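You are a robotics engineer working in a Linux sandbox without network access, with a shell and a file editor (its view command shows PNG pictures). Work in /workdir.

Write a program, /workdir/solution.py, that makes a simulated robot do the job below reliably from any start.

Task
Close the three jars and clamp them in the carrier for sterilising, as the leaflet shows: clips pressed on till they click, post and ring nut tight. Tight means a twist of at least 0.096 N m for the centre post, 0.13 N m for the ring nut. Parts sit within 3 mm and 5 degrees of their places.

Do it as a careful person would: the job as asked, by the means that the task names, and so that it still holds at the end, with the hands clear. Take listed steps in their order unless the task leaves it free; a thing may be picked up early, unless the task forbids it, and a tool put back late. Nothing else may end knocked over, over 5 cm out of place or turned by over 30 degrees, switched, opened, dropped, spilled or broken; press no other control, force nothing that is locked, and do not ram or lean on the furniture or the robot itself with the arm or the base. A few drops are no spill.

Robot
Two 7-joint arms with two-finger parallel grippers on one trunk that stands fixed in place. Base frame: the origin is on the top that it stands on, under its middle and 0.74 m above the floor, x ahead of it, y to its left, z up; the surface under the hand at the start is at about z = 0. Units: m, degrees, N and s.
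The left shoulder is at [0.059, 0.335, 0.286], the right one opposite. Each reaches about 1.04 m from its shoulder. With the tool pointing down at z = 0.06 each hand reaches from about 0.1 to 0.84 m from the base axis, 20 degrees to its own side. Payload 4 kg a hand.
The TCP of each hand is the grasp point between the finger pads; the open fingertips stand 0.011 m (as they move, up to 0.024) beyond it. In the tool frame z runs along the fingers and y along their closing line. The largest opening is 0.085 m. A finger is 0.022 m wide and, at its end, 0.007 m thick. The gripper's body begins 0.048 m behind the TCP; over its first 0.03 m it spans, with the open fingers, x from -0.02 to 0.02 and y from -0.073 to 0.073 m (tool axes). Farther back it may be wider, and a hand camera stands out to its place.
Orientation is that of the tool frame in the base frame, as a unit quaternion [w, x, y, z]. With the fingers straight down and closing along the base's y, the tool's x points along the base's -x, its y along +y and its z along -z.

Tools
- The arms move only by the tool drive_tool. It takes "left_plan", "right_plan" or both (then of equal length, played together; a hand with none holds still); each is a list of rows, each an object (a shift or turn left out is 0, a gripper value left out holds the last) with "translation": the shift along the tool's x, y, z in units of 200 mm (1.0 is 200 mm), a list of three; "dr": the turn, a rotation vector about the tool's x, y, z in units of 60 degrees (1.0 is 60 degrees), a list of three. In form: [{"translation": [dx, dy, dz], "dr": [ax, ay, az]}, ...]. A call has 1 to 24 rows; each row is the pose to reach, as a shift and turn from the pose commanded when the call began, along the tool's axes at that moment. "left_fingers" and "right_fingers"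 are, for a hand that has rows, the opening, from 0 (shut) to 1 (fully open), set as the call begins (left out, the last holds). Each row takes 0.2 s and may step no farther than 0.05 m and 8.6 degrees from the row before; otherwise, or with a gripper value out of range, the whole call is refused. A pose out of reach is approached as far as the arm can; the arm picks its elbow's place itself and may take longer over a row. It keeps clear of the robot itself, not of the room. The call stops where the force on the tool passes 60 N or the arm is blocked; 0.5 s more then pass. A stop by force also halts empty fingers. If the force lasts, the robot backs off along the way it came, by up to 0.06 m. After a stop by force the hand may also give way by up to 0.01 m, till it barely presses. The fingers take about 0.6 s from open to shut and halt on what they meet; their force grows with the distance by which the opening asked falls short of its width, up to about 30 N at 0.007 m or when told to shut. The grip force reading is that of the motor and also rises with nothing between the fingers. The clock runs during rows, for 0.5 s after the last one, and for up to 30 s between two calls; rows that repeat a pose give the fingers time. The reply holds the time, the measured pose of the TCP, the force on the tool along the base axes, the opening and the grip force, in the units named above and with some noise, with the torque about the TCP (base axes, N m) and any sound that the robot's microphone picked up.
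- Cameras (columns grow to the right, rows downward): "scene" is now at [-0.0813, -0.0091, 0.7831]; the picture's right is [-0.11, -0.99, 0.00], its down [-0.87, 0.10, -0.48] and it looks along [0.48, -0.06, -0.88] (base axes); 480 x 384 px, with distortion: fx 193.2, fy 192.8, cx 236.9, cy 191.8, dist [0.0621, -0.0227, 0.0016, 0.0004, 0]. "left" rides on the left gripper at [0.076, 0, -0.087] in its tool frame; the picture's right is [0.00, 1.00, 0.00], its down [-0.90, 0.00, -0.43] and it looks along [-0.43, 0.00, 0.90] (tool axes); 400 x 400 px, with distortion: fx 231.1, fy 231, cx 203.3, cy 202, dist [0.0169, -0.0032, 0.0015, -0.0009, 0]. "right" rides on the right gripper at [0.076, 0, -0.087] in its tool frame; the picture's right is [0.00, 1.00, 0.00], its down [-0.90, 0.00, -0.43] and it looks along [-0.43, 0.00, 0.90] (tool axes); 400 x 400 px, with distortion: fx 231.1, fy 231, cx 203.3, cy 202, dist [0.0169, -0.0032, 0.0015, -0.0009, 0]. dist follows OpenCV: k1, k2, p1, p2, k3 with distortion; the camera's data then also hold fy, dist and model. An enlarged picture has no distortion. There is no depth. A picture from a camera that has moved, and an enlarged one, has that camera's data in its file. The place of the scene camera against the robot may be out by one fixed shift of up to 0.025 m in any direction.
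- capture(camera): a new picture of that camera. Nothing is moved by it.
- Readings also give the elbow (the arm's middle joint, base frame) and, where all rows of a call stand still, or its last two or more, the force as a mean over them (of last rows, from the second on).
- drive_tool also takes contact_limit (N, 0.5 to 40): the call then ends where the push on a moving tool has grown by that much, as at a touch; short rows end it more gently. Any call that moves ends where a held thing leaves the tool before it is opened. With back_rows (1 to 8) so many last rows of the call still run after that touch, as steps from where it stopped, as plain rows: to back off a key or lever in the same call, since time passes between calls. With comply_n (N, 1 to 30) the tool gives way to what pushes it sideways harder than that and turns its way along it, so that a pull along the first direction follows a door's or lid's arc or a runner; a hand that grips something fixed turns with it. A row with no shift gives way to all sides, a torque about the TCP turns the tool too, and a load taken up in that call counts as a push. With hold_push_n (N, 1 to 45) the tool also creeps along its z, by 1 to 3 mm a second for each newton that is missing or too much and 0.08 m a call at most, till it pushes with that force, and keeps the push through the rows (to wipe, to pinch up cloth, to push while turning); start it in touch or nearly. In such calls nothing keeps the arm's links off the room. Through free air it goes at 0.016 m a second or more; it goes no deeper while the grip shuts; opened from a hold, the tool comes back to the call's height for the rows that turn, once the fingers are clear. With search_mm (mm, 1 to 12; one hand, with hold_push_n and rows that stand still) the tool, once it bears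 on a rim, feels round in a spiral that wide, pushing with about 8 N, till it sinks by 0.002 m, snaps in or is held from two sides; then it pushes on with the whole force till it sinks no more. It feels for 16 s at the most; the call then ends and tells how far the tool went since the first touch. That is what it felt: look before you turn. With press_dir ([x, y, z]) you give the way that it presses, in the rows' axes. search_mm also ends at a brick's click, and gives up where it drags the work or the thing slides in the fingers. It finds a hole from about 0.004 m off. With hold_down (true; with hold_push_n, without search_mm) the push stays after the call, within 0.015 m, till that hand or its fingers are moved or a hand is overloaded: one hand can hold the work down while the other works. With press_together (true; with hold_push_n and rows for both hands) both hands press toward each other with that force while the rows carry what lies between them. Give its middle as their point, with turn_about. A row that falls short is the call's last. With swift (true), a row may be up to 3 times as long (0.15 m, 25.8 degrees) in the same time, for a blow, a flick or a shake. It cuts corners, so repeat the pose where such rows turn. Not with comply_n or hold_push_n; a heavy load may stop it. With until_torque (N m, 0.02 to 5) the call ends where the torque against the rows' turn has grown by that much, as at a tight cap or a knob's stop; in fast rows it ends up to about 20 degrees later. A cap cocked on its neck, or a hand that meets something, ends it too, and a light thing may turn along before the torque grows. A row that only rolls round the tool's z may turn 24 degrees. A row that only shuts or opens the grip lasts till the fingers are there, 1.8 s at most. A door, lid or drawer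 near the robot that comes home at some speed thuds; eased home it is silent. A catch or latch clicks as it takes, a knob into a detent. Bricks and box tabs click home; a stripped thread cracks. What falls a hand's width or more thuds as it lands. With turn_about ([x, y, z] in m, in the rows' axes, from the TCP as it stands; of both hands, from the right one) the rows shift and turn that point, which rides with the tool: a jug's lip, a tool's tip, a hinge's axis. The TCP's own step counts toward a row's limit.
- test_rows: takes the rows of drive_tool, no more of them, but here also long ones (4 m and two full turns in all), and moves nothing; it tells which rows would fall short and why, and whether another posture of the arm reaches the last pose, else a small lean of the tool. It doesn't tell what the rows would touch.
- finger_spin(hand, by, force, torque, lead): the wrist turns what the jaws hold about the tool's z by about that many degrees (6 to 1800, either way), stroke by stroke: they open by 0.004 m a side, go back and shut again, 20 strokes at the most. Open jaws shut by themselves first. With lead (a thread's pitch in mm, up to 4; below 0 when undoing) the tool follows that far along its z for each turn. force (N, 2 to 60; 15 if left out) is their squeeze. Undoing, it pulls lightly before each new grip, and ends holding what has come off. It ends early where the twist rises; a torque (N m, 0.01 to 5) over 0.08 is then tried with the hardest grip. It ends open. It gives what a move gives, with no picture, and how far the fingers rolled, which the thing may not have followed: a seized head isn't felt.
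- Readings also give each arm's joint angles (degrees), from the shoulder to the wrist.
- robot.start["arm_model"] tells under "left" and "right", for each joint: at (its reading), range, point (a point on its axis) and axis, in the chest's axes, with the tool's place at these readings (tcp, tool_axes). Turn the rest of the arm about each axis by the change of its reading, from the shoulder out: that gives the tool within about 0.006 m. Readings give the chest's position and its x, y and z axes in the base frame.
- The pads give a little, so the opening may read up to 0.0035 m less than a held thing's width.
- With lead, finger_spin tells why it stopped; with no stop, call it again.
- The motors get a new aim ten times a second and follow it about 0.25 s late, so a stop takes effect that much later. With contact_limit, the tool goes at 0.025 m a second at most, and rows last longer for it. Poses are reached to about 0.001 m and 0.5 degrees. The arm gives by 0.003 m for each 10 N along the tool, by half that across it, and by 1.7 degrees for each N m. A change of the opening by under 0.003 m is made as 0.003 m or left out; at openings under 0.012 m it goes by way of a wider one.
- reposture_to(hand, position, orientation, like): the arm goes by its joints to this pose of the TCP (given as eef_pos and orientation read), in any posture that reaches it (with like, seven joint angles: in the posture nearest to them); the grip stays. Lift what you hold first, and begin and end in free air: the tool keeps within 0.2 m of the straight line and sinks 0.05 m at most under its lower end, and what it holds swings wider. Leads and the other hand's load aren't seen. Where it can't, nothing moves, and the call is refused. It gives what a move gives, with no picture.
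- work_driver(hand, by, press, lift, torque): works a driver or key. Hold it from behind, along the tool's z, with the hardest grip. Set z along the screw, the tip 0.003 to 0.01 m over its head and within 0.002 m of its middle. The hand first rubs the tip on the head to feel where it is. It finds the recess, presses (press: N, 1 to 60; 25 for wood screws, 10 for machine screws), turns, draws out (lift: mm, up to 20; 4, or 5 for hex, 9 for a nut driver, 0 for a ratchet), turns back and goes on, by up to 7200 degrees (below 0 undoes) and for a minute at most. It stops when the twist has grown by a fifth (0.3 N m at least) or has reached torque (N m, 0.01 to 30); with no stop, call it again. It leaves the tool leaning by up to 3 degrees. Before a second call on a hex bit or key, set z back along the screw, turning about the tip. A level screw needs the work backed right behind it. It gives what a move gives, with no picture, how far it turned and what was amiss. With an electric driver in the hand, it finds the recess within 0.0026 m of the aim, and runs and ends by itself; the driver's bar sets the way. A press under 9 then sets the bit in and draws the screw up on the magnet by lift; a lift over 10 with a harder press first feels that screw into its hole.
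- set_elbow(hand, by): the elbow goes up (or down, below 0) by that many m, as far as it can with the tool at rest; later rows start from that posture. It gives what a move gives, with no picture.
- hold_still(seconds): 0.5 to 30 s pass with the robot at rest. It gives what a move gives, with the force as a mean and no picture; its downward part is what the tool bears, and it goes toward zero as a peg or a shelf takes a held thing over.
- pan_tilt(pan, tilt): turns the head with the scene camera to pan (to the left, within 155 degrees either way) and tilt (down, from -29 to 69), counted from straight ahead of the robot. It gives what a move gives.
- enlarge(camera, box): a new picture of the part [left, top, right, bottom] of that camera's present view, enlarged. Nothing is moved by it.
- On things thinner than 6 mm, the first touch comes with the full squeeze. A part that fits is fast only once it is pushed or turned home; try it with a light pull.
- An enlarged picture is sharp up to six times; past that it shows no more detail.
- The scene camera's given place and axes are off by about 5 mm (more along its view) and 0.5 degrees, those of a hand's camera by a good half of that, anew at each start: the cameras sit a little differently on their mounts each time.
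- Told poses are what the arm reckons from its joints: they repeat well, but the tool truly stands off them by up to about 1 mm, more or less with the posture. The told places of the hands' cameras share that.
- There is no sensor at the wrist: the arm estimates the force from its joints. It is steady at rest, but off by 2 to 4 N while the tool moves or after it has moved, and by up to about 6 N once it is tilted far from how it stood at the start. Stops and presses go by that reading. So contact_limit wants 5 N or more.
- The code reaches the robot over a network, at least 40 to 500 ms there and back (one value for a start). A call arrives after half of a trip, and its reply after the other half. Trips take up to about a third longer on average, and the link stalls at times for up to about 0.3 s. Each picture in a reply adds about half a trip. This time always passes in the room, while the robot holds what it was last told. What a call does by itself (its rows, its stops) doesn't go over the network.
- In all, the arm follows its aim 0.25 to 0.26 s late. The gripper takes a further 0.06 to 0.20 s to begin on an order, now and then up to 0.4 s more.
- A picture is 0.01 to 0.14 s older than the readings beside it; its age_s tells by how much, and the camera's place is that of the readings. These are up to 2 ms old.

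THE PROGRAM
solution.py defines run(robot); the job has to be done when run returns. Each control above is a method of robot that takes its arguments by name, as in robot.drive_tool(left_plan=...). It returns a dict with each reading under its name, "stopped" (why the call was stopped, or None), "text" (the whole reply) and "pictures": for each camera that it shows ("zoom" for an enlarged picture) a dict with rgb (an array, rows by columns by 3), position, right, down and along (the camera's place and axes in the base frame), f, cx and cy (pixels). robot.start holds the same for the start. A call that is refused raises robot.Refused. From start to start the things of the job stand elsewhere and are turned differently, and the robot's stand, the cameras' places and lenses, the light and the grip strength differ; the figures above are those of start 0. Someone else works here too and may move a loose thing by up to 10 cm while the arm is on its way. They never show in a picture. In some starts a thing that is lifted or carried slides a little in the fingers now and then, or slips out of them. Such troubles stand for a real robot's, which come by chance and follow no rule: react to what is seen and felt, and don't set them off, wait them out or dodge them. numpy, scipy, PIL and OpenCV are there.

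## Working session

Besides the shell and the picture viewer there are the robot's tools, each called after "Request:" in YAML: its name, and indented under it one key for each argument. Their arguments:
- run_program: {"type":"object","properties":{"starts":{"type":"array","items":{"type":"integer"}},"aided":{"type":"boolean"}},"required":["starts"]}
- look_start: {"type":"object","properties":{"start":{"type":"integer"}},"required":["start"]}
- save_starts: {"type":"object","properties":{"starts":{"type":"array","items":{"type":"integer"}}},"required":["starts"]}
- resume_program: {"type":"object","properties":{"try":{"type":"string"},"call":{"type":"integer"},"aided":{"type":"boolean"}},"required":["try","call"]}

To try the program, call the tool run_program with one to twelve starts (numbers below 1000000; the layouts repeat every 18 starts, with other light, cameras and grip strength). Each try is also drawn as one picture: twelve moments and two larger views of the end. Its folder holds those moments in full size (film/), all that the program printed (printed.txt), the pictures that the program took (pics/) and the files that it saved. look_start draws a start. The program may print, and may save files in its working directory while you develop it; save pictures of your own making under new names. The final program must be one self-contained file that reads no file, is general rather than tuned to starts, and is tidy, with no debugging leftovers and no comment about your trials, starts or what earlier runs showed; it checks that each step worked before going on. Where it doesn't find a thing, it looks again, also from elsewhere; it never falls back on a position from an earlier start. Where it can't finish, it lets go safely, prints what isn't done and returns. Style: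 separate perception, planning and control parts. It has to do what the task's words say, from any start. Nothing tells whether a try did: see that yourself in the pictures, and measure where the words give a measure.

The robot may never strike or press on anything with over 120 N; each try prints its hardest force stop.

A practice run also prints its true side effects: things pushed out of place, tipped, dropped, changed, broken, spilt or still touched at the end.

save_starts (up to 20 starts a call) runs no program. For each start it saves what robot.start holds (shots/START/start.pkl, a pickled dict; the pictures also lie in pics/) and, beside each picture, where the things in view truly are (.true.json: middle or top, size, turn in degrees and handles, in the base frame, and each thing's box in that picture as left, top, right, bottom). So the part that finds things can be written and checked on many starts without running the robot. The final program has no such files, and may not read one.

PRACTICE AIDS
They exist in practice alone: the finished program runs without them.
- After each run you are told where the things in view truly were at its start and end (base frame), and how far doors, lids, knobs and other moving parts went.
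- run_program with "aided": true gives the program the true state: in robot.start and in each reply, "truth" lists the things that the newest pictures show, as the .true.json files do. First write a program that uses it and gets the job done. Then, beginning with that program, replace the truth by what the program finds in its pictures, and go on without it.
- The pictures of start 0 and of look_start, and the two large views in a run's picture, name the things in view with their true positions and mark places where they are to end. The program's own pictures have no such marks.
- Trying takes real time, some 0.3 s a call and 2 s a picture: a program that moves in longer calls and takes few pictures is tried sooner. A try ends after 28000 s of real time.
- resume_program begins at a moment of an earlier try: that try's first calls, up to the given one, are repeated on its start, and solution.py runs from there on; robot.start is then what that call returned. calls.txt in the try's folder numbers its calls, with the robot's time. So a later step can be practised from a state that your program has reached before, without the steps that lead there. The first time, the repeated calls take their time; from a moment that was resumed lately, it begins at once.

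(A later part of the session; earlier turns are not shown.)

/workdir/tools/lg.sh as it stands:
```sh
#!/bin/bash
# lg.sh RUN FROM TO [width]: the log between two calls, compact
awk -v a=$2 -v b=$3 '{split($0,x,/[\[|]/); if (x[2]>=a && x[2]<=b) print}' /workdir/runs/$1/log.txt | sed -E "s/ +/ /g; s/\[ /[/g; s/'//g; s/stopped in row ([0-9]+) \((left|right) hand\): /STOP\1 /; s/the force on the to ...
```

Request:
run_program:
  starts: [54,63,65,66,67,68,69,70,71,61,55]
  aided: true

```text
start 54: the program ran to its end; ended at 1851 s after 1036 calls; force stops 0; side effects: none; picture: runs/025_start54/film.png
truly, at the start (base frame, m): little coulis jar middle [0.247, 0.106, 0.05], turned 170.0 degrees; rubber seal middle [0.269, 0.235, 0.019], turned -90.0 degrees; glass lid middle [0.235, -0.237, 0.018], turned -93.0 degrees; little coulis jar middle [0.371, 0.096, 0.05], turned -8.0 degrees; rubber seal middle [0.365, 0.235, 0.019], turned -90.0 degrees; glass lid middle [0.365, -0.24, 0.018], turned -90.0 degrees; little coulis jar middle [0.47, 0.152, 0.05], turned -179.0 degrees; rubber seal middle [0.461, 0.235, 0.019], turned -90.0 degrees; glass lid middle [0.461, -0.24, 0.018], turned -90.0 degrees; three-armed holder middle [0.278, -0.13, 0.018], turned 90.0 degrees; spring clip middle [0.274, -0.329, 0.017], turned -70.0 degrees; spring clip middle [0.228, -0.355, 0.017], turned 122.0 degrees; spring clip middle [0.453, -0.319, 0.017], turned 83.0 degrees; centre post middle [0.255, 0.015, 0.072], turned -90.0 degrees; ring nut middle [0.212, -0.008, 0.014], turned 88.0 degrees; jar carrier leaflet middle [0.629, -0.203, 0.133], turned -90.0 degrees
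truly, at the end (base frame, m): little coulis jar middle [0.435, -0.103, 0.059], turned -101.0 degrees; rubber seal middle [0.436, -0.107, 0.091], turned 29.0 degrees; glass lid middle [0.434, -0.103, 0.1], turned -156.0 degrees; little coulis jar middle [0.351, -0.055, 0.059], turned -25.0 degrees; rubber seal middle [0.347, -0.055, 0.091], turned -90.0 degrees; glass lid middle [0.35, -0.054, 0.1], turned -80.0 degrees; little coulis jar middle [0.434, -0.005, 0.059], turned 156.0 degrees; rubber seal middle [0.436, -0.002, 0.091], turned 149.0 degrees; glass lid middle [0.433, -0.005, 0.1], turned -25.0 degrees; three-armed holder middle [0.413, -0.067, 0.131], turned 31.0 degrees; spring clip middle [0.435, -0.103, 0.102], turned 90.0 degrees; spring clip middle [0.434, -0.005, 0.102], turned 90.0 degrees; spring clip middle [0.351, -0.055, 0.102], turned 90.0 degrees; centre post middle [0.406, -0.055, 0.087], turned -48.0 degrees; ring nut middle [0.406, -0.055, 0.166], turned 11.0 degrees; little blue t-shirt middle [0.486, 0.433, 0.035], its own corners (two of the hem, then the upper outer ends) [[0.411, 0.435, 0.002], [0.477, 0.44, 0.001], [0.539, 0.342, 0.001], [0.428, 0.515, 0.001]], the middle of its top edge [0.575, 0.41, 0.002], 21% lying open
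[272|427s] survey board (365.0,-54.5,0.0|y0.1 t0.0) missing [] cpu 78.6
[302|625s] tighten 1432 684! 1! 13! 1! 1! True
[578|1014s] SLID lid [-0.5  0.  -0.1] [-1.   1.2  0. ]
[778|1366s] !! drive_tool stopped in row 4 (right hand): the arm was blocked (upper arm on something outside); the commanded p
Setback: the right arm was stopped: stopped in row 4 (right hand): the arm was blocked (upper arm on something outside); the commanded pose is now the measured one.
[899|1546s] SLID holder [-0.4 -0.1  1.2] [-0.3  2.   0.2]
[1028|1842s] tighten 2173 11! 1! 3! True
[1036|1851s] END real 60 min cpu 4 min rss 374 MB

start 63: the program ran to its end; ended at 1709 s after 1025 calls; force stops 0; side effects: none; picture: runs/025_start63/film.png
truly, at the start (base frame, m): little coulis jar middle [0.221, 0.101, 0.05], turned -81.0 degrees; rubber seal middle [0.269, 0.235, 0.019], turned -90.0 degrees; glass lid middle [0.253, -0.253, 0.018], turned -123.0 degrees; little coulis jar middle [0.361, 0.15, 0.05], turned 84.0 degrees; rubber seal middle [0.365, 0.235, 0.019], turned -90.0 degrees; glass lid middle [0.365, -0.24, 0.018], turned -90.0 degrees; little coulis jar middle [0.495, 0.093, 0.05], turned -5.0 degrees; rubber seal middle [0.461, 0.235, 0.019], turned -90.0 degrees; glass lid middle [0.452, -0.212, 0.018], turned 6.0 degrees; three-armed holder middle [0.278, -0.13, 0.018], turned 90.0 degrees; spring clip middle [0.3, -0.397, 0.017], turned -34.0 degrees; spring clip middle [0.225, -0.386, 0.017], turned 147.0 degrees; spring clip middle [0.383, -0.33, 0.017], turned 171.0 degrees; centre post middle [0.255, 0.015, 0.072], turned -90.0 degrees; ring nut middle [0.223, -0.031, 0.014], turned 102.0 degrees; carrier base middle [0.405, -0.055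, 0.025], turned -90.0 degrees
truly, at the end (base frame, m): little coulis jar middle [0.435, -0.104, 0.059], turned -95.0 degrees; rubber seal middle [0.437, -0.107, 0.091], turned 30.0 degrees; glass lid middle [0.434, -0.103, 0.1], turned -153.0 degrees; little coulis jar middle [0.35, -0.054, 0.059], turned 81.0 degrees; rubber seal middle [0.346, -0.054, 0.091], turned -90.0 degrees; glass lid middle [0.35, -0.054, 0.1], turned -43.0 degrees; little coulis jar middle [0.435, -0.007, 0.059], turned -18.0 degrees; rubber seal middle [0.437, -0.003, 0.091], turned 149.0 degrees; glass lid middle [0.435, -0.007, 0.1], turned 29.0 degrees; three-armed holder middle [0.412, -0.045, 0.131], turned 149.0 degrees; spring clip middle [0.435, -0.104, 0.102], turned 91.0 degrees; spring clip middle [0.35, -0.054, 0.102], turned 90.0 degrees; spring clip middle [0.435, -0.007, 0.102], turned 90.0 degrees; centre post middle [0.406, -0.055, 0.087], turned -98.0 degrees; ring nut middle [0.406, -0.055, 0.166], turned -31.0 degrees; little blue t-shirt middle [0.486, 0.433, 0.035], its own corners (two of the hem, then the upper outer ends) [[0.411, 0.435, 0.002], [0.477, 0.44, 0.001], [0.539, 0.342, 0.001], [0.428, 0.515, 0.001]], the middle of its top edge [0.575, 0.41, 0.002], 21% lying open
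[249|372s] survey board (365.3,-54.9,0.0|y0.1 t0.0) missing [] cpu 64.5
[276|543s] tighten 1423 693! 0! 1! True
[365|652s] SLID jar [-0.5  0.4  5.7] [-0.3  0.8  0. ]
[596|977s] SLID clip [ 2.2 -0.1  1.9] [ 1.7 -0.1 -0.3]
[630|1022s] SLID clip [0. 0. 2.] [-0. -0.  1.]
Setback: the carrier is not where it was.
[1017|1700s] tighten 2184 22! 3! 1! True
[1025|1708s] END real 57 min cpu 3 min rss 374 MB

start 65: the program ran to its end; ended at 1943 s after 1062 calls; force stops 0; side effects: none; picture: runs/025_start65/film.png
truly, at the start (base frame, m): little coulis jar middle [0.269, 0.1, 0.05], turned 22.0 degrees; rubber seal middle [0.269, 0.235, 0.019], turned -90.0 degrees; glass lid middle [0.269, -0.24, 0.018], turned -90.0 degrees; little coulis jar middle [0.365, 0.13, 0.05], turned -90.0 degrees; rubber seal middle [0.365, 0.235, 0.019], turned -90.0 degrees; glass lid middle [0.365, -0.24, 0.018], turned -90.0 degrees; little coulis jar middle [0.58, 0.099, 0.03], turned 83.0 degrees; rubber seal middle [0.461, 0.235, 0.019], turned -90.0 degrees; glass lid middle [0.449, -0.214, 0.018], turned 87.0 degrees; three-armed holder middle [0.278, -0.13, 0.018], turned 90.0 degrees; spring clip middle [0.23, -0.323, 0.017], turned -58.0 degrees; spring clip middle [0.335, -0.363, 0.017], turned -25.0 degrees; spring clip middle [0.46, -0.391, 0.017], turned -143.0 degrees; centre post middle [0.255, 0.015, 0.072], turned -90.0 degrees; ring nut middle [0.25, -0.045, 0.037], turned -90.0 degrees; blue hand towel middle [0.208, -0.487, 0.585], its own corners [[0.335, -0.486, 0.433], [0.098, -0.479, 0.444], [0.073, -0.49, 0.456], [0.343, -0.497, 0.461]], 6% lying open
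truly, at the end (base frame, m): little coulis jar middle [0.35, -0.055, 0.059], turned 55.0 degrees; rubber seal middle [0.436, -0.108, 0.091], turned 31.0 degrees; glass lid middle [0.434, -0.105, 0.1], turned -106.0 degrees; little coulis jar middle [0.435, -0.007, 0.059], turned -67.0 degrees; rubber seal middle [0.347, -0.055, 0.091], turned -90.0 degrees; glass lid middle [0.351, -0.055, 0.1], turned -47.0 degrees; little coulis jar middle [0.434, -0.105, 0.059], turned 19.0 degrees; rubber seal middle [0.437, -0.003, 0.091], turned 150.0 degrees; glass lid middle [0.435, -0.006, 0.1], turned 171.0 degrees; three-armed holder middle [0.413, -0.043, 0.131], turned 150.0 degrees; spring clip middle [0.434, -0.105, 0.102], turned 90.0 degrees; spring clip middle [0.35, -0.055, 0.102], turned 90.0 degrees; spring clip middle [0.435, -0.007, 0.102], turned 91.0 degrees; centre post middle [0.406, -0.055, 0.087], turned -35.0 degrees; ring nut middle [0.406, -0.055, 0.166], turned -96.0 degrees; little blue t-shirt middle [0.486, 0.433, 0.035], its own corners (two of the hem, then the upper outer ends) [[0.411, 0.434, 0.002], [0.477, 0.44, 0.001], [0.539, 0.341, 0.001], [0.428, 0.515, 0.001]], the middle of its top edge [0.576, 0.41, 0.002], 21% lying open
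[15|54s] !! REFUSED reposture_to was refused: it found no way there; nothing moved
[242|459s] survey board (365.4,-55.1,-0.0|y-0.2 t0.0) missing [] cpu 129.5
[267|632s] tighten 1417 687! 2! 0! True
[381|793s] SLID jar [-0.4  0.   0. ] [-0.1  2.7 -0. ]
[477|932s] SLID seal [ 0.6 -0.1  1.7] [-0.3 -2.1  0.3]
[842|1540s] SLID clip [ 1.9 -0.   3.4] [10.  -0.7  0.4]
[904|1631s] !! drive_tool stopped in row 5 (left hand): the held thing left the tool; the commanded pose is now the measured o
Setback: the left arm was stopped: stopped in row 5 (left hand): the held thing left the tool; the commanded pose is now the measured one.
[1056|1935s] tighten 2175 13! 1! 2! True
[1062|1943s] END real 64 min cpu 5 min rss 374 MB

start 66: the program ran to its end; ended at 2292 s after 1167 calls; force stops 0; side effects: none; picture: runs/025_start66/film.png
truly, at the start (base frame, m): little coulis jar middle [0.268, 0.109, 0.05], turned -52.0 degrees; rubber seal middle [0.269, 0.235, 0.019], turned -90.0 degrees; glass lid middle [0.208, -0.278, 0.016], turned -13.0 degrees; little coulis jar middle [0.365, 0.13, 0.05], turned -90.0 degrees; rubber seal middle [0.365, 0.235, 0.019], turned -90.0 degrees; glass lid middle [0.365, -0.24, 0.018], turned -90.0 degrees; little coulis jar middle [0.499, 0.119, 0.05], turned -74.0 degrees; rubber seal middle [0.461, 0.235, 0.019], turned -90.0 degrees; glass lid middle [0.461, -0.24, 0.018], turned -90.0 degrees; three-armed holder middle [0.223, -0.158, 0.02], turned 97.0 degrees; spring clip middle [0.244, -0.407, 0.017], turned 163.0 degrees; spring clip middle [0.331, -0.367, 0.017], turned 28.0 degrees; spring clip middle [0.481, -0.298, 0.017], turned 171.0 degrees; centre post middle [0.255, 0.015, 0.072], turned -90.0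 degrees; ring nut middle [0.25, -0.045, 0.037], turned -90.0 degrees; jar carrier leaflet middle [0.634, -0.224, 0.133], turned -90.0 degrees
truly, at the end (base frame, m): little coulis jar middle [0.349, -0.056, 0.059], turned -88.0 degrees; rubber seal middle [0.435, -0.107, 0.091], turned 30.0 degrees; glass lid middle [0.433, -0.104, 0.1], turned -87.0 degrees; little coulis jar middle [0.433, -0.006, 0.059], turned -118.0 degrees; rubber seal middle [0.345, -0.056, 0.091], turned -90.0 degrees; glass lid middle [0.348, -0.056, 0.1], turned -48.0 degrees; little coulis jar middle [0.433, -0.104, 0.059], turned 77.0 degrees; rubber seal middle [0.435, -0.003, 0.091], turned 149.0 degrees; glass lid middle [0.433, -0.006, 0.1], turned -61.0 degrees; three-armed holder middle [0.411, -0.067, 0.131], turned 31.0 degrees; spring clip middle [0.433, -0.006, 0.102], turned -90.0 degrees; spring clip middle [0.433, -0.104, 0.102], turned 91.0 degrees; spring clip middle [0.349, -0.056, 0.102], turned 90.0 degrees; centre post middle [0.405, -0.056, 0.087], turned -39.0 degrees; ring nut middle [0.405, -0.056, 0.166], turned -140.0 degrees; little blue t-shirt middle [0.486, 0.433, 0.035], its own corners (two of the hem, then the upper outer ends) [[0.411, 0.434, 0.002], [0.477, 0.44, 0.001], [0.539, 0.341, 0.001], [0.428, 0.515, 0.001]], the middle of its top edge [0.576, 0.41, 0.002], 21% lying open
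[314|622s] survey board (365.4,-54.3,0.0|y-0.0 t0.0) missing [] cpu 118.6
[340|802s] tighten 1421 691! 2! 1! True
[358|829s] !! drive_tool stopped in row 4 (left hand): the held thing left the tool; the commanded pose is now the measured o
Setback: the left arm was stopped: stopped in row 4 (left hand): the held thing left the tool; the commanded pose is now the measured one.
[452|982s] !! drive_tool stopped in row 7 (left hand): the held thing left the tool; the commanded pose is now the measured o
Setback: the left arm was stopped: stopped in row 7 (left hand): the held thing left the tool; the commanded pose is now the measured one.
[599|1235s] SLID seal [ 0.5 -0.2  2.4] [-0.3 -3.7  0. ]
[863|1685s] SLID clip [ 3.1 -0.   3.3] [ 2.6 -0.3  0.1]
[1159|2280s] tighten 2173 11! 1! 2! True
[1167|2292s] END real 70 min cpu 4 min rss 373 MB

start 67: the program ran to its end; ended at 1721 s after 990 calls; force stops 0; side effects: none; picture: runs/025_start67/film.png
truly, at the start (base frame, m): little coulis jar middle [0.226, 0.087, 0.05], turned -144.0 degrees; rubber seal middle [0.269, 0.235, 0.019], turned -90.0 degrees; glass lid middle [0.269, -0.24, 0.018], turned -90.0 degrees; little coulis jar middle [0.336, 0.126, 0.05], turned -114.0 degrees; rubber seal middle [0.365, 0.235, 0.019], turned -90.0 degrees; glass lid middle [0.365, -0.24, 0.018], turned -90.0 degrees; little coulis jar middle [0.428, 0.116, 0.05], turned -13.0 degrees; rubber seal middle [0.461, 0.235, 0.019], turned -90.0 degrees; glass lid middle [0.461, -0.24, 0.018], turned -90.0 degrees; three-armed holder middle [0.278, -0.13, 0.018], turned 90.0 degrees; spring clip middle [0.285, -0.398, 0.017], turned 82.0 degrees; spring clip middle [0.331, -0.301, 0.017], turned -5.0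 degrees; spring clip middle [0.426, -0.391, 0.017], turned 157.0 degrees; centre post middle [0.255, 0.015, 0.072], turned -90.0 degrees; ring nut middle [0.25, -0.045, 0.037], turned -90.0 degrees; jar carrier leaflet middle [0.63, -0.22, 0.133], turned -90.0 degrees
truly, at the end (base frame, m): little coulis jar middle [0.432, -0.104, 0.059], turned -41.0 degrees; rubber seal middle [0.434, -0.108, 0.091], turned 30.0 degrees; glass lid middle [0.431, -0.104, 0.1], turned -130.0 degrees; little coulis jar middle [0.348, -0.055, 0.059], turned -133.0 degrees; rubber seal middle [0.345, -0.055, 0.091], turned -90.0 degrees; glass lid middle [0.348, -0.055, 0.1], turned -41.0 degrees; little coulis jar middle [0.433, -0.006, 0.059], turned -40.0 degrees; rubber seal middle [0.435, -0.003, 0.091], turned 149.0 degrees; glass lid middle [0.433, -0.006, 0.1], turned -22.0 degrees; three-armed holder middle [0.41, -0.044, 0.131], turned 151.0 degrees; spring clip middle [0.432, -0.104, 0.102], turned -90.0 degrees; spring clip middle [0.348, -0.055, 0.102], turned 90.0 degrees; spring clip middle [0.433, -0.006, 0.102], turned 90.0 degrees; centre post middle [0.404, -0.055, 0.087], turned -55.0 degrees; ring nut middle [0.404, -0.055, 0.166], turned -95.0 degrees; little blue t-shirt middle [0.486, 0.433, 0.035], its own corners (two of the hem, then the upper outer ends) [[0.411, 0.435, 0.002], [0.477, 0.44, 0.001], [0.539, 0.342, 0.001], [0.428, 0.515, 0.001]], the middle of its top edge [0.575, 0.41, 0.002], 21% lying open
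[274|437s] survey board (364.5,-55.2,0.0|y0.1 t0.0) missing [] cpu 74.2
[300|613s] tighten 1414 684! 1! 0! True
[984|1713s] tighten 2171 9! 3! 0! True
[990|1721s] END real 56 min cpu 3 min rss 374 MB

start 68: the program ran to its end; ended at 1992 s after 1123 calls; force stops 0; side effects: none; picture: runs/025_start68/film.png
truly, at the start (base frame, m): little coulis jar middle [0.233, 0.102, 0.05], turned 156.0 degrees; rubber seal middle [0.269, 0.235, 0.019], turned -90.0 degrees; glass lid middle [0.217, -0.303, 0.018], turned 168.0 degrees; little coulis jar middle [0.373, 0.101, 0.05], turned -104.0 degrees; rubber seal middle [0.365, 0.235, 0.019], turned -90.0 degrees; glass lid middle [0.365, -0.24, 0.018], turned -90.0 degrees; little coulis jar middle [0.489, 0.116, 0.05], turned 149.0 degrees; rubber seal middle [0.461, 0.235, 0.019], turned -90.0 degrees; glass lid middle [0.45, -0.261, 0.018], turned -2.0 degrees; three-armed holder middle [0.278, -0.13, 0.018], turned 90.0 degrees; spring clip middle [0.327, -0.396, 0.017], turned 81.0 degrees; spring clip middle [0.213, -0.402, 0.017], turned 121.0 degrees; spring clip middle [0.422, -0.41, 0.017], turned 157.0 degrees; centre post middle [0.255, 0.015, 0.072], turned -90.0 degrees; ring nut middle [0.351, -0.316, 0.02], turned 22.0 degrees; jar carrier leaflet middle [0.63, -0.22, 0.133], turned -90.0 degrees
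truly, at the end (base frame, m): little coulis jar middle [0.434, -0.105, 0.059], turned -89.0 degrees; rubber seal middle [0.436, -0.108, 0.091], turned 31.0 degrees; glass lid middle [0.433, -0.104, 0.1], turned 80.0 degrees; little coulis jar middle [0.35, -0.056, 0.059], turned -132.0 degrees; rubber seal middle [0.347, -0.056, 0.091], turned -91.0 degrees; glass lid middle [0.35, -0.056, 0.1], turned -80.0 degrees; little coulis jar middle [0.435, -0.007, 0.059], turned 145.0 degrees; rubber seal middle [0.436, -0.004, 0.091], turned 151.0 degrees; glass lid middle [0.435, -0.007, 0.1], turned 67.0 degrees; three-armed holder middle [0.412, -0.044, 0.131], turned 151.0 degrees; spring clip middle [0.434, -0.105, 0.102], turned 91.0 degrees; spring clip middle [0.435, -0.007, 0.102], turned -90.0 degrees; spring clip middle [0.35, -0.056, 0.102], turned -89.0 degrees; centre post middle [0.406, -0.055, 0.087], turned -47.0 degrees; ring nut middle [0.406, -0.055, 0.166], turned 114.0 degrees; little blue t-shirt middle [0.486, 0.433, 0.035], its own corners (two of the hem, then the upper outer ends) [[0.411, 0.434, 0.002], [0.477, 0.44, 0.001], [0.539, 0.341, 0.001], [0.428, 0.515, 0.001]], the middle of its top edge [0.576, 0.41, 0.002], 21% lying open
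[260|439s] survey board (364.9,-55.0,0.0|y0.1 t0.0) missing [] cpu 75.9
[288|617s] tighten 1427 685! 12! 2! 1! True
Setback: the seal does not lie as it should.
[785|1350s] SLID clip [0.2 0.  4.7] [-1.1 -0.3  0.3]
Setback: the clip is not where it was.
[1114|1980s] tighten 2173 11! 1! 2! True
[1123|1992s] END real 62 min cpu 4 min rss 371 MB

start 69: the program ran to its end; ended at 2582 s after 1288 calls; force stops 0; side effects: none; picture: runs/025_start69/film.png
truly, at the start (base frame, m): little coulis jar middle [0.098, 0.122, 0.029], turned 100.0 degrees; rubber seal middle [0.219, 0.235, 0.019], turned -90.0 degrees; glass lid middle [0.219, -0.24, 0.018], turned -90.0 degrees; little coulis jar middle [0.299, 0.113, 0.05], turned -135.0 degrees; rubber seal middle [0.315, 0.235, 0.019], turned -90.0 degrees; glass lid middle [0.315, -0.24, 0.018], turned -90.0 degrees; little coulis jar middle [0.447, 0.145, 0.05], turned 156.0 degrees; rubber seal middle [0.411, 0.235, 0.019], turned -90.0 degrees; glass lid middle [0.411, -0.24, 0.018], turned -90.0 degrees; three-armed holder middle [0.228, -0.13, 0.018], turned 90.0 degrees; spring clip middle [0.176, -0.34, 0.017], turned 180.0 degrees; spring clip middle [0.316, -0.411, 0.017], turned 36.0 degrees; spring clip middle [0.442, -0.335, 0.017], turned -116.0 degrees; centre post middle [0.205, 0.015, 0.072], turned -90.0 degrees; ring nut middle [0.2, -0.045, 0.037], turned -90.0 degrees; jar carrier leaflet middle [0.58, -0.22, 0.133], turned -90.0 degrees
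truly, at the end (base frame, m): little coulis jar middle [0.384, -0.104, 0.059], turned -127.0 degrees; rubber seal middle [0.386, -0.107, 0.091], turned 31.0 degrees; glass lid middle [0.384, -0.104, 0.1], turned -149.0 degrees; little coulis jar middle [0.3, -0.055, 0.059], turned 156.0 degrees; rubber seal middle [0.296, -0.055, 0.091], turned -92.0 degrees; glass lid middle [0.3, -0.054, 0.1], turned -87.0 degrees; little coulis jar middle [0.386, -0.006, 0.059], turned 87.0 degrees; rubber seal middle [0.388, -0.003, 0.091], turned 147.0 degrees; glass lid middle [0.385, -0.007, 0.1], turned 51.0 degrees; three-armed holder middle [0.362, -0.066, 0.131], turned 30.0 degrees; spring clip middle [0.386, -0.006, 0.102], turned 89.0 degrees; spring clip middle [0.384, -0.104, 0.102], turned 90.0 degrees; spring clip middle [0.3, -0.055, 0.102], turned 90.0 degrees; centre post middle [0.356, -0.054, 0.087], turned -113.0 degrees; ring nut middle [0.356, -0.054, 0.166], turned -98.0 degrees; little blue t-shirt middle [0.436, 0.433, 0.035], its own corners (two of the hem, then the upper outer ends) [[0.361, 0.434, 0.002], [0.427, 0.44, 0.001], [0.489, 0.341, 0.001], [0.378, 0.515, 0.001]], the middle of its top edge [0.526, 0.41, 0.002], 21% lying open
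[422|829s] survey board (314.9,-54.6,0.0|y-0.1 t0.0) missing [] cpu 166.9
[450|1003s] tighten 1414 684! 1! 0! True
[1280|2571s] tighten 2177 47! 1! 1! True
[1288|2582s] END real 76 min cpu 6 min rss 375 MB

start 70: the program ran to its end; ended at 2258 s after 1289 calls; force stops 0; side effects: none; picture: runs/025_start70/film.png
truly, at the start (base frame, m): little coulis jar middle [0.164, 0.023, 0.03], turned 110.0 degrees; rubber seal middle [0.269, 0.235, 0.019], turned -90.0 degrees; glass lid middle [0.269, -0.24, 0.018], turned -90.0 degrees; little coulis jar middle [0.355, 0.124, 0.05], turned 126.0 degrees; rubber seal middle [0.365, 0.235, 0.019], turned -90.0 degrees; glass lid middle [0.365, -0.24, 0.018], turned -90.0 degrees; little coulis jar middle [0.578, 0.098, 0.03], turned -100.0 degrees; rubber seal middle [0.461, 0.235, 0.019], turned -90.0 degrees; glass lid middle [0.461, -0.24, 0.018], turned -90.0 degrees; three-armed holder middle [0.278, -0.13, 0.018], turned 90.0 degrees; spring clip middle [0.271, -0.326, 0.017], turned -81.0 degrees; spring clip middle [0.302, -0.393, 0.017], turned -12.0 degrees; spring clip middle [0.469, -0.372, 0.017], turned 96.0 degrees; centre post middle [0.255, 0.015, 0.072], turned -90.0 degrees; ring nut middle [0.201, -0.032, 0.012], turned 1.0 degrees; jar carrier leaflet middle [0.63, -0.22, 0.133], turned -90.0 degrees
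truly, at the end (base frame, m): little coulis jar middle [0.35, -0.054, 0.059], turned -128.0 degrees; rubber seal middle [0.436, -0.106, 0.091], turned 29.0 degrees; glass lid middle [0.434, -0.103, 0.1], turned -14.0 degrees; little coulis jar middle [0.434, -0.005, 0.059], turned 108.0 degrees; rubber seal middle [0.346, -0.054, 0.091], turned -89.0 degrees; glass lid middle [0.35, -0.054, 0.1], turned -89.0 degrees; little coulis jar middle [0.434, -0.103, 0.059], turned -115.0 degrees; rubber seal middle [0.436, -0.002, 0.091], turned 149.0 degrees; glass lid middle [0.433, -0.006, 0.1], turned -34.0 degrees; three-armed holder middle [0.411, -0.065, 0.131], turned 32.0 degrees; spring clip middle [0.35, -0.054, 0.102], turned 89.0 degrees; spring clip middle [0.434, -0.103, 0.102], turned 89.0 degrees; spring clip middle [0.434, -0.005, 0.102], turned 89.0 degrees; centre post middle [0.405, -0.054, 0.087], turned -103.0 degrees; ring nut middle [0.405, -0.054, 0.166], turned 101.0 degrees; little blue t-shirt middle [0.486, 0.433, 0.035], its own corners (two of the hem, then the upper outer ends) [[0.411, 0.435, 0.002], [0.477, 0.44, 0.001], [0.539, 0.342, 0.001], [0.428, 0.515, 0.001]], the middle of its top edge [0.575, 0.41, 0.002], 21% lying open
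[263|415s] survey board (365.2,-55.5,0.0|y-0.0 t0.0) missing [] cpu 71.1
[290|581s] tighten 1455 2! 1! 1! True
Setback: the jar is not where it was.
[747|1295s] !! drive_tool stopped in row 4 (right hand): the arm was blocked (upper arm on something outside); the commanded p
Setback: the carrier is not where it was.
[1092|1848s] !! drive_tool stopped in row 9 (right hand): the arm was blocked (upper arm on something outside); the commanded p
Setback: the right arm was stopped: stopped in row 9 (right hand): the arm was blocked (upper arm on something outside); the commanded pose is now the measured one.
[1280|2247s] tighten 2172 39! 2! 1! True
[1289|2258s] END real 71 min cpu 6 min rss 374 MB

start 71: the program ran to its end; ended at 2089 s after 1173 calls; force stops 0; side effects: none; picture: runs/025_start71/film.png
truly, at the start (base frame, m): little coulis jar middle [0.218, 0.145, 0.05], turned -122.0 degrees; rubber seal middle [0.269, 0.235, 0.019], turned -90.0 degrees; glass lid middle [0.227, -0.239, 0.018], turned 85.0 degrees; little coulis jar middle [0.372, 0.113, 0.05], turned -37.0 degrees; rubber seal middle [0.365, 0.235, 0.019], turned -90.0 degrees; glass lid middle [0.425, -0.205, 0.018], turned 160.0 degrees; little coulis jar middle [0.584, 0.128, 0.03], turned -106.0 degrees; rubber seal middle [0.461, 0.235, 0.019], turned -90.0 degrees; glass lid middle [0.455, -0.29, 0.018], turned -1.0 degrees; three-armed holder middle [0.278, -0.13, 0.018], turned 90.0 degrees; spring clip middle [0.27, -0.415, 0.014], turned 12.0 degrees; spring clip middle [0.326, -0.358, 0.017], turned 96.0 degrees; spring clip middle [0.424, -0.387, 0.017], turned -109.0 degrees; centre post middle [0.255, 0.015, 0.072], turned -90.0 degrees; ring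 nut middle [0.218, 0.017, 0.014], turned 66.0 degrees; jar carrier leaflet middle [0.63, -0.202, 0.133], turned -91.0 degrees
truly, at the end (base frame, m): little coulis jar middle [0.351, -0.054, 0.059], turned 176.0 degrees; rubber seal middle [0.436, -0.106, 0.091], turned 30.0 degrees; glass lid middle [0.433, -0.103, 0.1], turned 149.0 degrees; little coulis jar middle [0.435, -0.006, 0.059], turned -25.0 degrees; rubber seal middle [0.347, -0.054, 0.091], turned -90.0 degrees; glass lid middle [0.435, -0.005, 0.1], turned -170.0 degrees; little coulis jar middle [0.434, -0.103, 0.059], turned 93.0 degrees; rubber seal middle [0.437, -0.002, 0.091], turned 150.0 degrees; glass lid middle [0.351, -0.055, 0.1], turned 49.0 degrees; three-armed holder middle [0.413, -0.042, 0.131], turned 151.0 degrees; spring clip middle [0.434, -0.103, 0.102], turned -90.0 degrees; spring clip middle [0.435, -0.006, 0.102], turned 90.0 degrees; spring clip middle [0.351, -0.054, 0.102], turned 90.0 degrees; centre post middle [0.405, -0.054, 0.087], turned -98.0 degrees; ring nut middle [0.405, -0.054, 0.166], turned -51.0 degrees; little blue t-shirt middle [0.486, 0.433, 0.035], its own corners (two of the hem, then the upper outer ends) [[0.411, 0.435, 0.002], [0.477, 0.44, 0.001], [0.539, 0.342, 0.001], [0.428, 0.515, 0.001]], the middle of its top edge [0.575, 0.41, 0.002], 21% lying open
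[325|548s] survey board (365.3,-55.3,0.0|y-0.0 t0.0) missing [] cpu 109.7
[352|718s] tighten 1421 691! 2! 2! True
Setback: the lid is not where it was.
[1167|2079s] tighten 2177 47! 1! 1! True
[1173|2089s] END real 67 min cpu 4 min rss 371 MB

start 61: the program ran to its end; ended at 2086 s after 1140 calls; force stops 0; side effects: none; picture: runs/025_start61/film.png
truly, at the start (base frame, m): little coulis jar middle [0.221, 0.144, 0.05], turned 83.0 degrees; rubber seal middle [0.219, 0.235, 0.019], turned -90.0 degrees; glass lid middle [0.163, -0.253, 0.017], turned 122.0 degrees; little coulis jar middle [0.315, 0.13, 0.05], turned -90.0 degrees; rubber seal middle [0.315, 0.235, 0.019], turned -90.0 degrees; glass lid middle [0.315, -0.24, 0.018], turned -90.0 degrees; little coulis jar middle [0.449, 0.111, 0.05], turned -157.0 degrees; rubber seal middle [0.411, 0.235, 0.019], turned -90.0 degrees; glass lid middle [0.411, -0.24, 0.018], turned -90.0 degrees; three-armed holder middle [0.228, -0.13, 0.018], turned 90.0 degrees; spring clip middle [0.254, -0.41, 0.017], turned -32.0 degrees; spring clip middle [0.315, -0.345, 0.03], turned -90.0 degrees; spring clip middle [0.378, -0.341, 0.017], turned -169.0 degrees; centre post middle [0.205, 0.015, 0.072], turned -90.0 degrees; ring nut middle [0.167, 0.057, 0.014], turned 69.0 degrees; jar carrier leaflet middle [0.58, -0.22, 0.133], turned -90.0 degrees
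truly, at the end (base frame, m): little coulis jar middle [0.384, -0.105, 0.059], turned 15.0 degrees; rubber seal middle [0.386, -0.108, 0.091], turned 28.0 degrees; glass lid middle [0.384, -0.104, 0.1], turned 48.0 degrees; little coulis jar middle [0.3, -0.056, 0.059], turned -138.0 degrees; rubber seal middle [0.296, -0.056, 0.091], turned -89.0 degrees; glass lid middle [0.3, -0.057, 0.1], turned -83.0 degrees; little coulis jar middle [0.384, -0.006, 0.059], turned 145.0 degrees; rubber seal middle [0.386, -0.003, 0.091], turned 150.0 degrees; glass lid middle [0.385, -0.006, 0.1], turned 7.0 degrees; three-armed holder middle [0.363, -0.044, 0.131], turned 149.0 degrees; spring clip middle [0.384, -0.105, 0.102], turned -90.0 degrees; spring clip middle [0.384, -0.006, 0.102], turned -90.0 degrees; spring clip middle [0.3, -0.056, 0.102], turned 89.0 degrees; centre post middle [0.355, -0.055, 0.087], turned -134.0 degrees; ring nut middle [0.355, -0.055, 0.166], turned -4.0 degrees; little blue t-shirt middle [0.436, 0.433, 0.035], its own corners (two of the hem, then the upper outer ends) [[0.361, 0.435, 0.002], [0.427, 0.44, 0.001], [0.489, 0.342, 0.001], [0.378, 0.515, 0.001]], the middle of its top edge [0.525, 0.41, 0.002], 21% lying open
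[356|608s] survey board (314.5,-55.0,0.0|y-0.0 t0.0) missing [] cpu 101.4
[384|794s] tighten 1455 2! 1! 1! True
[531|1018s] SLID seal [ 3.7 -0.8  7.6] [ -0.6 -10.5   0.3]
Setback: the seal has slid too far in the fingers.
[836|1484s] !! reposture_to stopped (right hand): the arm was blocked (upper arm on something outside); the commanded pose is no
Setback: the right arm was stopped: stopped (right hand): the arm was blocked (upper arm on something outside); the commanded pose is now the measured one.
[842|1491s] SLID clip [0.6 0.1 1.1] [-0.4  0.4  0.2]
[1006|1767s] SLID holder [-0.1  0.1  0.9] [ 1.1  0.9 -3.6]
[1134|2076s] tighten 2172 37! 2! 2! True
[1140|2086s] END real 65 min cpu 3 min rss 374 MB

start 55: the program ran to its end; ended at 1820 s after 1042 calls; force stops 0; side effects: none; picture: runs/025_start55/film.png
truly, at the start (base frame, m): little coulis jar middle [0.225, 0.08, 0.05], turned -62.0 degrees; rubber seal middle [0.269, 0.235, 0.019], turned -90.0 degrees; glass lid middle [0.209, -0.256, 0.016], turned 116.0 degrees; little coulis jar middle [0.365, 0.13, 0.05], turned -90.0 degrees; rubber seal middle [0.365, 0.235, 0.019], turned -90.0 degrees; glass lid middle [0.365, -0.24, 0.018], turned -90.0 degrees; little coulis jar middle [0.488, 0.107, 0.05], turned -172.0 degrees; rubber seal middle [0.461, 0.235, 0.019], turned -90.0 degrees; glass lid middle [0.456, -0.207, 0.018], turned -25.0 degrees; three-armed holder middle [0.278, -0.13, 0.018], turned 90.0 degrees; spring clip middle [0.263, -0.396, 0.017], turned 4.0 degrees; spring clip middle [0.335, -0.307, 0.017], turned 14.0 degrees; spring clip middle [0.429, -0.389, 0.017], turned 165.0 degrees; centre post middle [0.255, 0.015, 0.072], turned -90.0 degrees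; ring nut middle [0.27, -0.023, 0.02], turned 151.0 degrees; jar carrier leaflet middle [0.628, -0.203, 0.133], turned -90.0 degrees
truly, at the end (base frame, m): little coulis jar middle [0.433, -0.104, 0.059], turned -17.0 degrees; rubber seal middle [0.435, -0.107, 0.091], turned 28.0 degrees; glass lid middle [0.433, -0.103, 0.1], turned 27.0 degrees; little coulis jar middle [0.349, -0.055, 0.059], turned -132.0 degrees; rubber seal middle [0.346, -0.055, 0.091], turned -89.0 degrees; glass lid middle [0.349, -0.055, 0.1], turned -58.0 degrees; little coulis jar middle [0.433, -0.007, 0.059], turned -172.0 degrees; rubber seal middle [0.435, -0.004, 0.091], turned 150.0 degrees; glass lid middle [0.432, -0.007, 0.1], turned 9.0 degrees; three-armed holder middle [0.41, -0.042, 0.131], turned 154.0 degrees; spring clip middle [0.433, -0.104, 0.102], turned 90.0 degrees; spring clip middle [0.349, -0.055, 0.102], turned 91.0 degrees; spring clip middle [0.433, -0.007, 0.102], turned -90.0 degrees; centre post middle [0.405, -0.055, 0.087], turned -85.0 degrees; ring nut middle [0.405, -0.055, 0.166], turned -9.0 degrees; little blue t-shirt middle [0.486, 0.433, 0.035], its own corners (two of the hem, then the upper outer ends) [[0.411, 0.435, 0.002], [0.477, 0.44, 0.001], [0.539, 0.342, 0.001], [0.428, 0.515, 0.001]], the middle of its top edge [0.575, 0.41, 0.002], 21% lying open
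[246|389s] survey board (365.3,-54.6,0.0|y-0.1 t0.0) missing [] cpu 72.2
[272|571s] tighten 1455 1! 2! 0! True
[459|816s] SLID seal [-0.1 -0.   1.3] [-0.1 -2.4  0.1]
[784|1346s] SLID clip [-0.4 -0.1  2.1] [ 5.  -0.3  0.5]
Setback: the carrier is not where it was.
[1034|1810s] tighten 2182 20! 1! 1! True
[1042|1820s] END real 59 min cpu 4 min rss 369 MB
```

```bash
cd /workdir; tools/lg.sh 025_start54 770 779 220 | grep -v " fit "; echo; tools/lg.sh 025_start70 741 748 220 | grep -v " fit "; echo;  tools/lg.sh 025_start70 1086 1093 220 | grep -v " fit "; echo; tools/lg.sh 025_start61 828 837 220 | grep -v " fit "; cat src/40_kin.py
```

```text
[770|1355s] . drive r 1 {fingers: 0.624} [362.9 -240.8 31.9] F [-1.6, -0.2, -1.2] Mz -0.2 o 0.0683 g 36.0 
[772|1356s] measure_hold hold (6.4,0.6,27.6|y90.2 t135.1) seen (9.1,0.8,24.9|y90.4 t133.5) cpu 0.2
[773|1358s] . drive r 4 [363.1 -240.5 56.6] F [-1.2, -2.3, -3.5] Mz 0.01 o 0.0683 g 35.7 
[775|1359s] pick cpu 1.4
[776|1361s] . drive r 4 [364.1 -244.6 137.9] F [-0.1, -1.1, -1.6] Mz -0.08 o 0.0683 g 35.7 
[777|1363s] . drive r 4 [367.6 -262.2 137.5] F [-1.3, -0.6, -1.5] Mz -0.17 o 0.0683 g 36.0 
[778|1366s] . drive r 4 [367. -265. 139.2] F [0.3, -2.0, -1.0] Mz -0.28 o 0.0683 g 35.6 [the right upper arm leant on something, up to 45 N, hardest press of base, trunk or arm so far: 38 N, stops so far: 1, STOP4 the ar
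[778|1366s] !! drive_tool STOP4 the arm was blocked (upper arm on something outside); the commanded p
[778|1366s] posture [-9.3, 17.3, -26.2, 124.9, 12.6, 39.3, -43.4]
[778|1366s] CLEAR HAND <run_path>.Setback: the right arm was stopped: STOP4 the arm was blocked (upper arm on something outside)
[779|1367s] . drive r 3 {cl: 20} [366.6 -264.4 168.8] F [0.8, -0.9, -2.0] Mz -0.39 o 0.0683 g 35.5 [hardest press of base, trunk or arm so far: 38 N, stops so far: 1]

[743|1288s] . drive r 10 {cl: 6.0} [374.9 -236.3 38.5] F [0.3, 0.9, 1.0] Mz -0.18 o 0.014 g 41.0 [STOP10 touch]
[743|1288s] lower 0.1 mm above cpu 0.0
[744|1289s] . drive r 1 {fingers: 0.4} [374.9 -236.4 38.5] F [0.6, 0.9, 0.3] Mz -0.18 o 0.0335 g 0.0 
[745|1291s] . drive r 3 [369.5 -225.3 82.2] F [-0.5, 1.5, 0.5] Mz -0.33 o 0.0335 g 0.1 
[746|1293s] . drive r 4 [369.6 -225.5 204.5] F [0.8, 0.7, -0.6] Mz -0.19 o 0.0335 g 0.0 
[747|1295s] . drive r 4 [375.4 -312. 201.8] F [-0.7, -0.1, -0.2] Mz 0.0 o 0.0335 g 0.0 [the right upper arm leant on something, up to 61 N, hardest press of base, trunk or arm so far: 60 N, stops so far: 1, STOP4 the arm
[747|1295s] !! drive_tool STOP4 the arm was blocked (upper arm on something outside); the commanded p
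[747|1295s] posture [-8.1, 20.0, -20.2, 106.6, 10.7, 69.1, 96.4]
[747|1295s] view SETBACK the right arm was stopped: STOP4 the arm was blocked (upper arm on something outside)
[748|1301s] . drive r 13 [420.6 -252.5 171.1] F [1.1, 0.5, 0.8] Mz -0.23 o 0.0335 g 0.0 [hardest press of base, trunk or arm so far: 60 N, stops so far: 1]

[1086|1840s] . drive r 1 {fingers: 0.151} [193.7 -8.7 35.1] F [0.7, 1.2, 1.4] Mz -0.19 o 0.0275 g 41.5 [hardest press of base, trunk or arm so far: 60 N, stops so far: 1]
[1088|1842s] measure_hold hold (5.0,0.5,19.4|y92.4 t74.8) seen (5.4,0.9,17.4|y93.4 t74.0) cpu 0.2
[1089|1844s] . drive r 4 [194.4 -8.3 60.2] F [0.3, -0.6, -0.1] Mz -0.2 o 0.0275 g 40.9 [hardest press of base, trunk or arm so far: 60 N, stops so far: 1]
[1091|1845s] pick cpu 1.4
[1092|1848s] . drive r 12 [301.9 -160.8 121.7] F [0.6, -0.7, 0.0] Mz -0.06 o 0.0275 g 41.4 [the right upper arm leant on something, up to 71 N, hardest press of base, trunk or arm so far: 62 N, stops so far: 2, STOP9 the
[1092|1848s] !! drive_tool STOP9 the arm was blocked (upper arm on something outside); the commanded p
[1092|1848s] posture [-9.3, 31.3, -61.8, 125.9, 38.9, 47.9, 52.4]
[1092|1848s] CLEAR HAND <run_path>.Setback: the right arm was stopped: STOP9 the arm was blocked (upper arm on something outside)
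[1093|1850s] . drive r 3 {cl: 20} [301.7 -161.1 151.7] F [0.4, 0.4, -1.2] Mz -0.19 o 0.0275 g 40.5 [hardest press of base, trunk or arm so far: 62 N, stops so far: 2]

[828|1473s] . drive r 5 {cl: 8} [364.7 -325.4 63.2] F [-0.2, 1.0, -1.4] Mz 0.12 o 0.0304 g 0.1 
[830|1475s] . drive r 1 {fingers: 0.035} [364.8 -325.4 63.3] F [-0.2, 0.9, -1.3] Mz 0.11 o 0.0179 g 39.9 
[832|1477s] measure_hold hold (-0.5,-0.3,53.3|y-89.6 t179.7) seen (-0.3,-0.2,53.6|y-89.8 t178.9) cpu 0.2
[833|1479s] . drive r 4 [364.4 -325.3 89. ] F [-0.2, -0.6, -3.0] Mz -0.08 o 0.0179 g 39.4 
[835|1480s] pick cpu 0.6
[836|1484s] . repos r 0 [353.1 -291.7 98.2] F [-0.2, -0.5, -1.0] Mz 0.04 o 0.0179 g 39.9 [the right upper arm leant on something, up to 49 N, hardest press of base, trunk or arm so far: 41 N, stops so far: 1, stopped (ri
[836|1484s] !! reposture_to stopped (right hand): the arm was blocked (upper arm on something outside)
[836|1484s] posture [-7.6, 26.1, -17.8, 122.2, 8.9, 42.4, 69.7]
[836|1484s] line_up SETBACK the right arm was stopped: stopped (right hand): the arm was blocked (upper arm on something outside)
[836|1484s] CLEAR HAND <run_path>.Setback: the right arm was stopped: stopped (right hand): the arm was blocked (upper arm on something outside); the com
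[837|1486s] . drive r 3 {cl: 20} [352.8 -291. 128.7] F [1.0, 0.1, -4.5] Mz -0.15 o 0.0179 g 39.3 [hardest press of base, trunk or arm so far: 41 N, stops so far: 1]
# ======================================================================================
# Planning: the arm
# ======================================================================================

def skew(v):
    return np.cross(np.eye(3), v)


def about(axis, angles):
    """Rotation matrices about one axis, for an array of angles in radians."""
    k = skew(axis)
    return np.eye(3) + np.sin(angles)[..., None, None] * k + (1 - np.cos(angles))[..., None, None] * (k @ k)


class Kinematics:
    """One seven-joint arm. Postures are arrays (n, 7) of joint angles."""

    def __init__(self, model, chest):
        self.rest = np.array(model["at"])
        self.low, self.high = np.array(model["range"]).T
        self.points = carry(chest, model["point"])
        self.axes = unit(np.array(model["axis"]) @ chest[:3, :3].T)
        self.tool = chest @ frame(model["tcp"], *model["tool_axes"][1:])
        upright, points, axes = (part[0] for part in self.forward(np.zeros((1, 7))))
        self.upright = upright[:3, :3]
        self.signs = np.sign(axes.sum(1))
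        self.shoulder = points[1]
        self.lengths = norm(np.diff([points[1], points[3], points[5], upright[:3, 3]], axis=0))

    def forward(self, postures):
        """The tool's poses, and a point on each joint's axis with that axis."""
        angles = np.radians(postures - self.rest)
        rot, origin = np.tile(np.eye(3), (len(angles), 1, 1)), np.zeros((len(angles), 3))
        points, axes = [], []
        for joint, (point, axis) in enumerate(zip(self.points, self.axes)):
            points.append(rot @ point + origin)
            axes.append(rot @ axis)
            rot = rot @ about(axis, angles[:, joint])
            origin = points[-1] - rot @ point
        poses = np.tile(np.eye(4), (len(angles), 1, 1))
        poses[:, :3, :3], poses[:, :3, 3] = rot, origin
        return poses @ self.tool, np.stack(points, 1), np.stack(axes, 1)

    def nudge(self, postures, target):
        """The least joint motion towards a pose, and how far off the tool was before it."""
        tool, points, axes = self.forward(postures)
        spin = np.cross(tool[:, :3, :3], target[..., :3, :3], axis=-2).sum(-1) / 2
        error = np.c_[target[..., :3, 3] - tool[:, :3, 3], spin]
        levers = np.concatenate([np.cross(axes, tool[:, None, :3, 3] - points), axes], -1)
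        weights = np.linalg.solve(np.swapaxes(levers, 1, 2) @ levers + 2e-5 * np.eye(6), error[..., None])
        return postures + np.degrees(levers @ weights)[..., 0], norm(error)

    def follow(self, postures, path):
        """How the arm, from each posture, takes a path of poses: (n, rows, 7), and whether it can."""
        trace, able = [], np.ones(len(postures), bool)
        for target in path:
            before = postures
            for _ in range(3):
                postures, error = self.nudge(postures, target)
            able &= (error < 0.003) & (np.abs(postures - before).max(1) < 35)
            trace.append(postures)
        return np.stack(trace, 1), able

    def slack(self, postures):
        """The distance to the nearest joint stop."""
        return np.minimum(postures - self.low, self.high - postures).min(-1)

    def roll_room(self, posture, way):
        """How far the last joint can still turn the tool about its z, one way (1) or the other (-1)."""
        return self.high[6] - posture[6] if way * self.axes[6] @ self.tool[:3, 2] > 0 else posture[6] - self.low[6]

    def within_reach(self, poses):
        """Whether the elbow can bend and stretch far enough for each of a stack of poses."""
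        upper, fore, hand = self.lengths
        span = norm(poses[:, :3, 3] - hand * poses[:, :3, 2] - self.shoulder)
        bend = np.degrees(np.arccos(np.clip((span ** 2 - upper ** 2 - fore ** 2) / (2 * upper * fore), -1, 1)))
        return (bend > self.low[3] + 15) & (bend < self.high[3] - 7)

    def postures(self, target, swivel_step=12):
        """A spread of postures that reach a pose."""
        upper, fore, hand = self.lengths
        reach = target[:3, 3] - hand * target[:3, 2] - self.shoulder
        span = norm(reach)
        if not abs(upper - fore) < span < upper + fore:
            return np.zeros((0, 7))
        along = (span ** 2 + upper ** 2 - fore ** 2) / (2 * span)
        across = frame(self.shoulder, Z, reach)[:3, :2]
        swivel = np.radians(np.arange(-90, 91, swivel_step))
        elbow = along * unit(reach) + np.sqrt(upper ** 2 - along ** 2) * np.c_[np.sin(swivel), np.cos(swivel)] @ across.T
        found = []
        for shoulder_side, wrist_side in itertools.product((1, -1), repeat=2):
            rot, angles = np.tile(np.eye(3), (len(elbow), 1, 1)), []
            for link, side in ((elbow, shoulder_side), (reach - elbow, 1), (target[:3, 2], wrist_side)):
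                x, y, z = np.einsum("nji,nj->in", rot, np.broadcast_to(unit(link), elbow.shape))
                angles += [np.arctan2(side * y, side * x), side * np.arccos(np.clip(z, -1, 1))]
                rot = rot @ about(Z, angles[-2]) @ about(Y, angles[-1])
            rest = np.swapaxes(rot, 1, 2) @ target[:3, :3] @ self.upright.T
            angles.append(np.arctan2(rest[:, 1, 0], rest[:, 0, 0]))
            found.append(np.degrees(angles).T * self.signs)
        found = np.concatenate(found)
        found = found[self.slack(found) > -3]
        for _ in range(4):
            found, error = self.nudge(found, target)
        return found[(error < 0.001) & (self.slack(found) > 0)]
```

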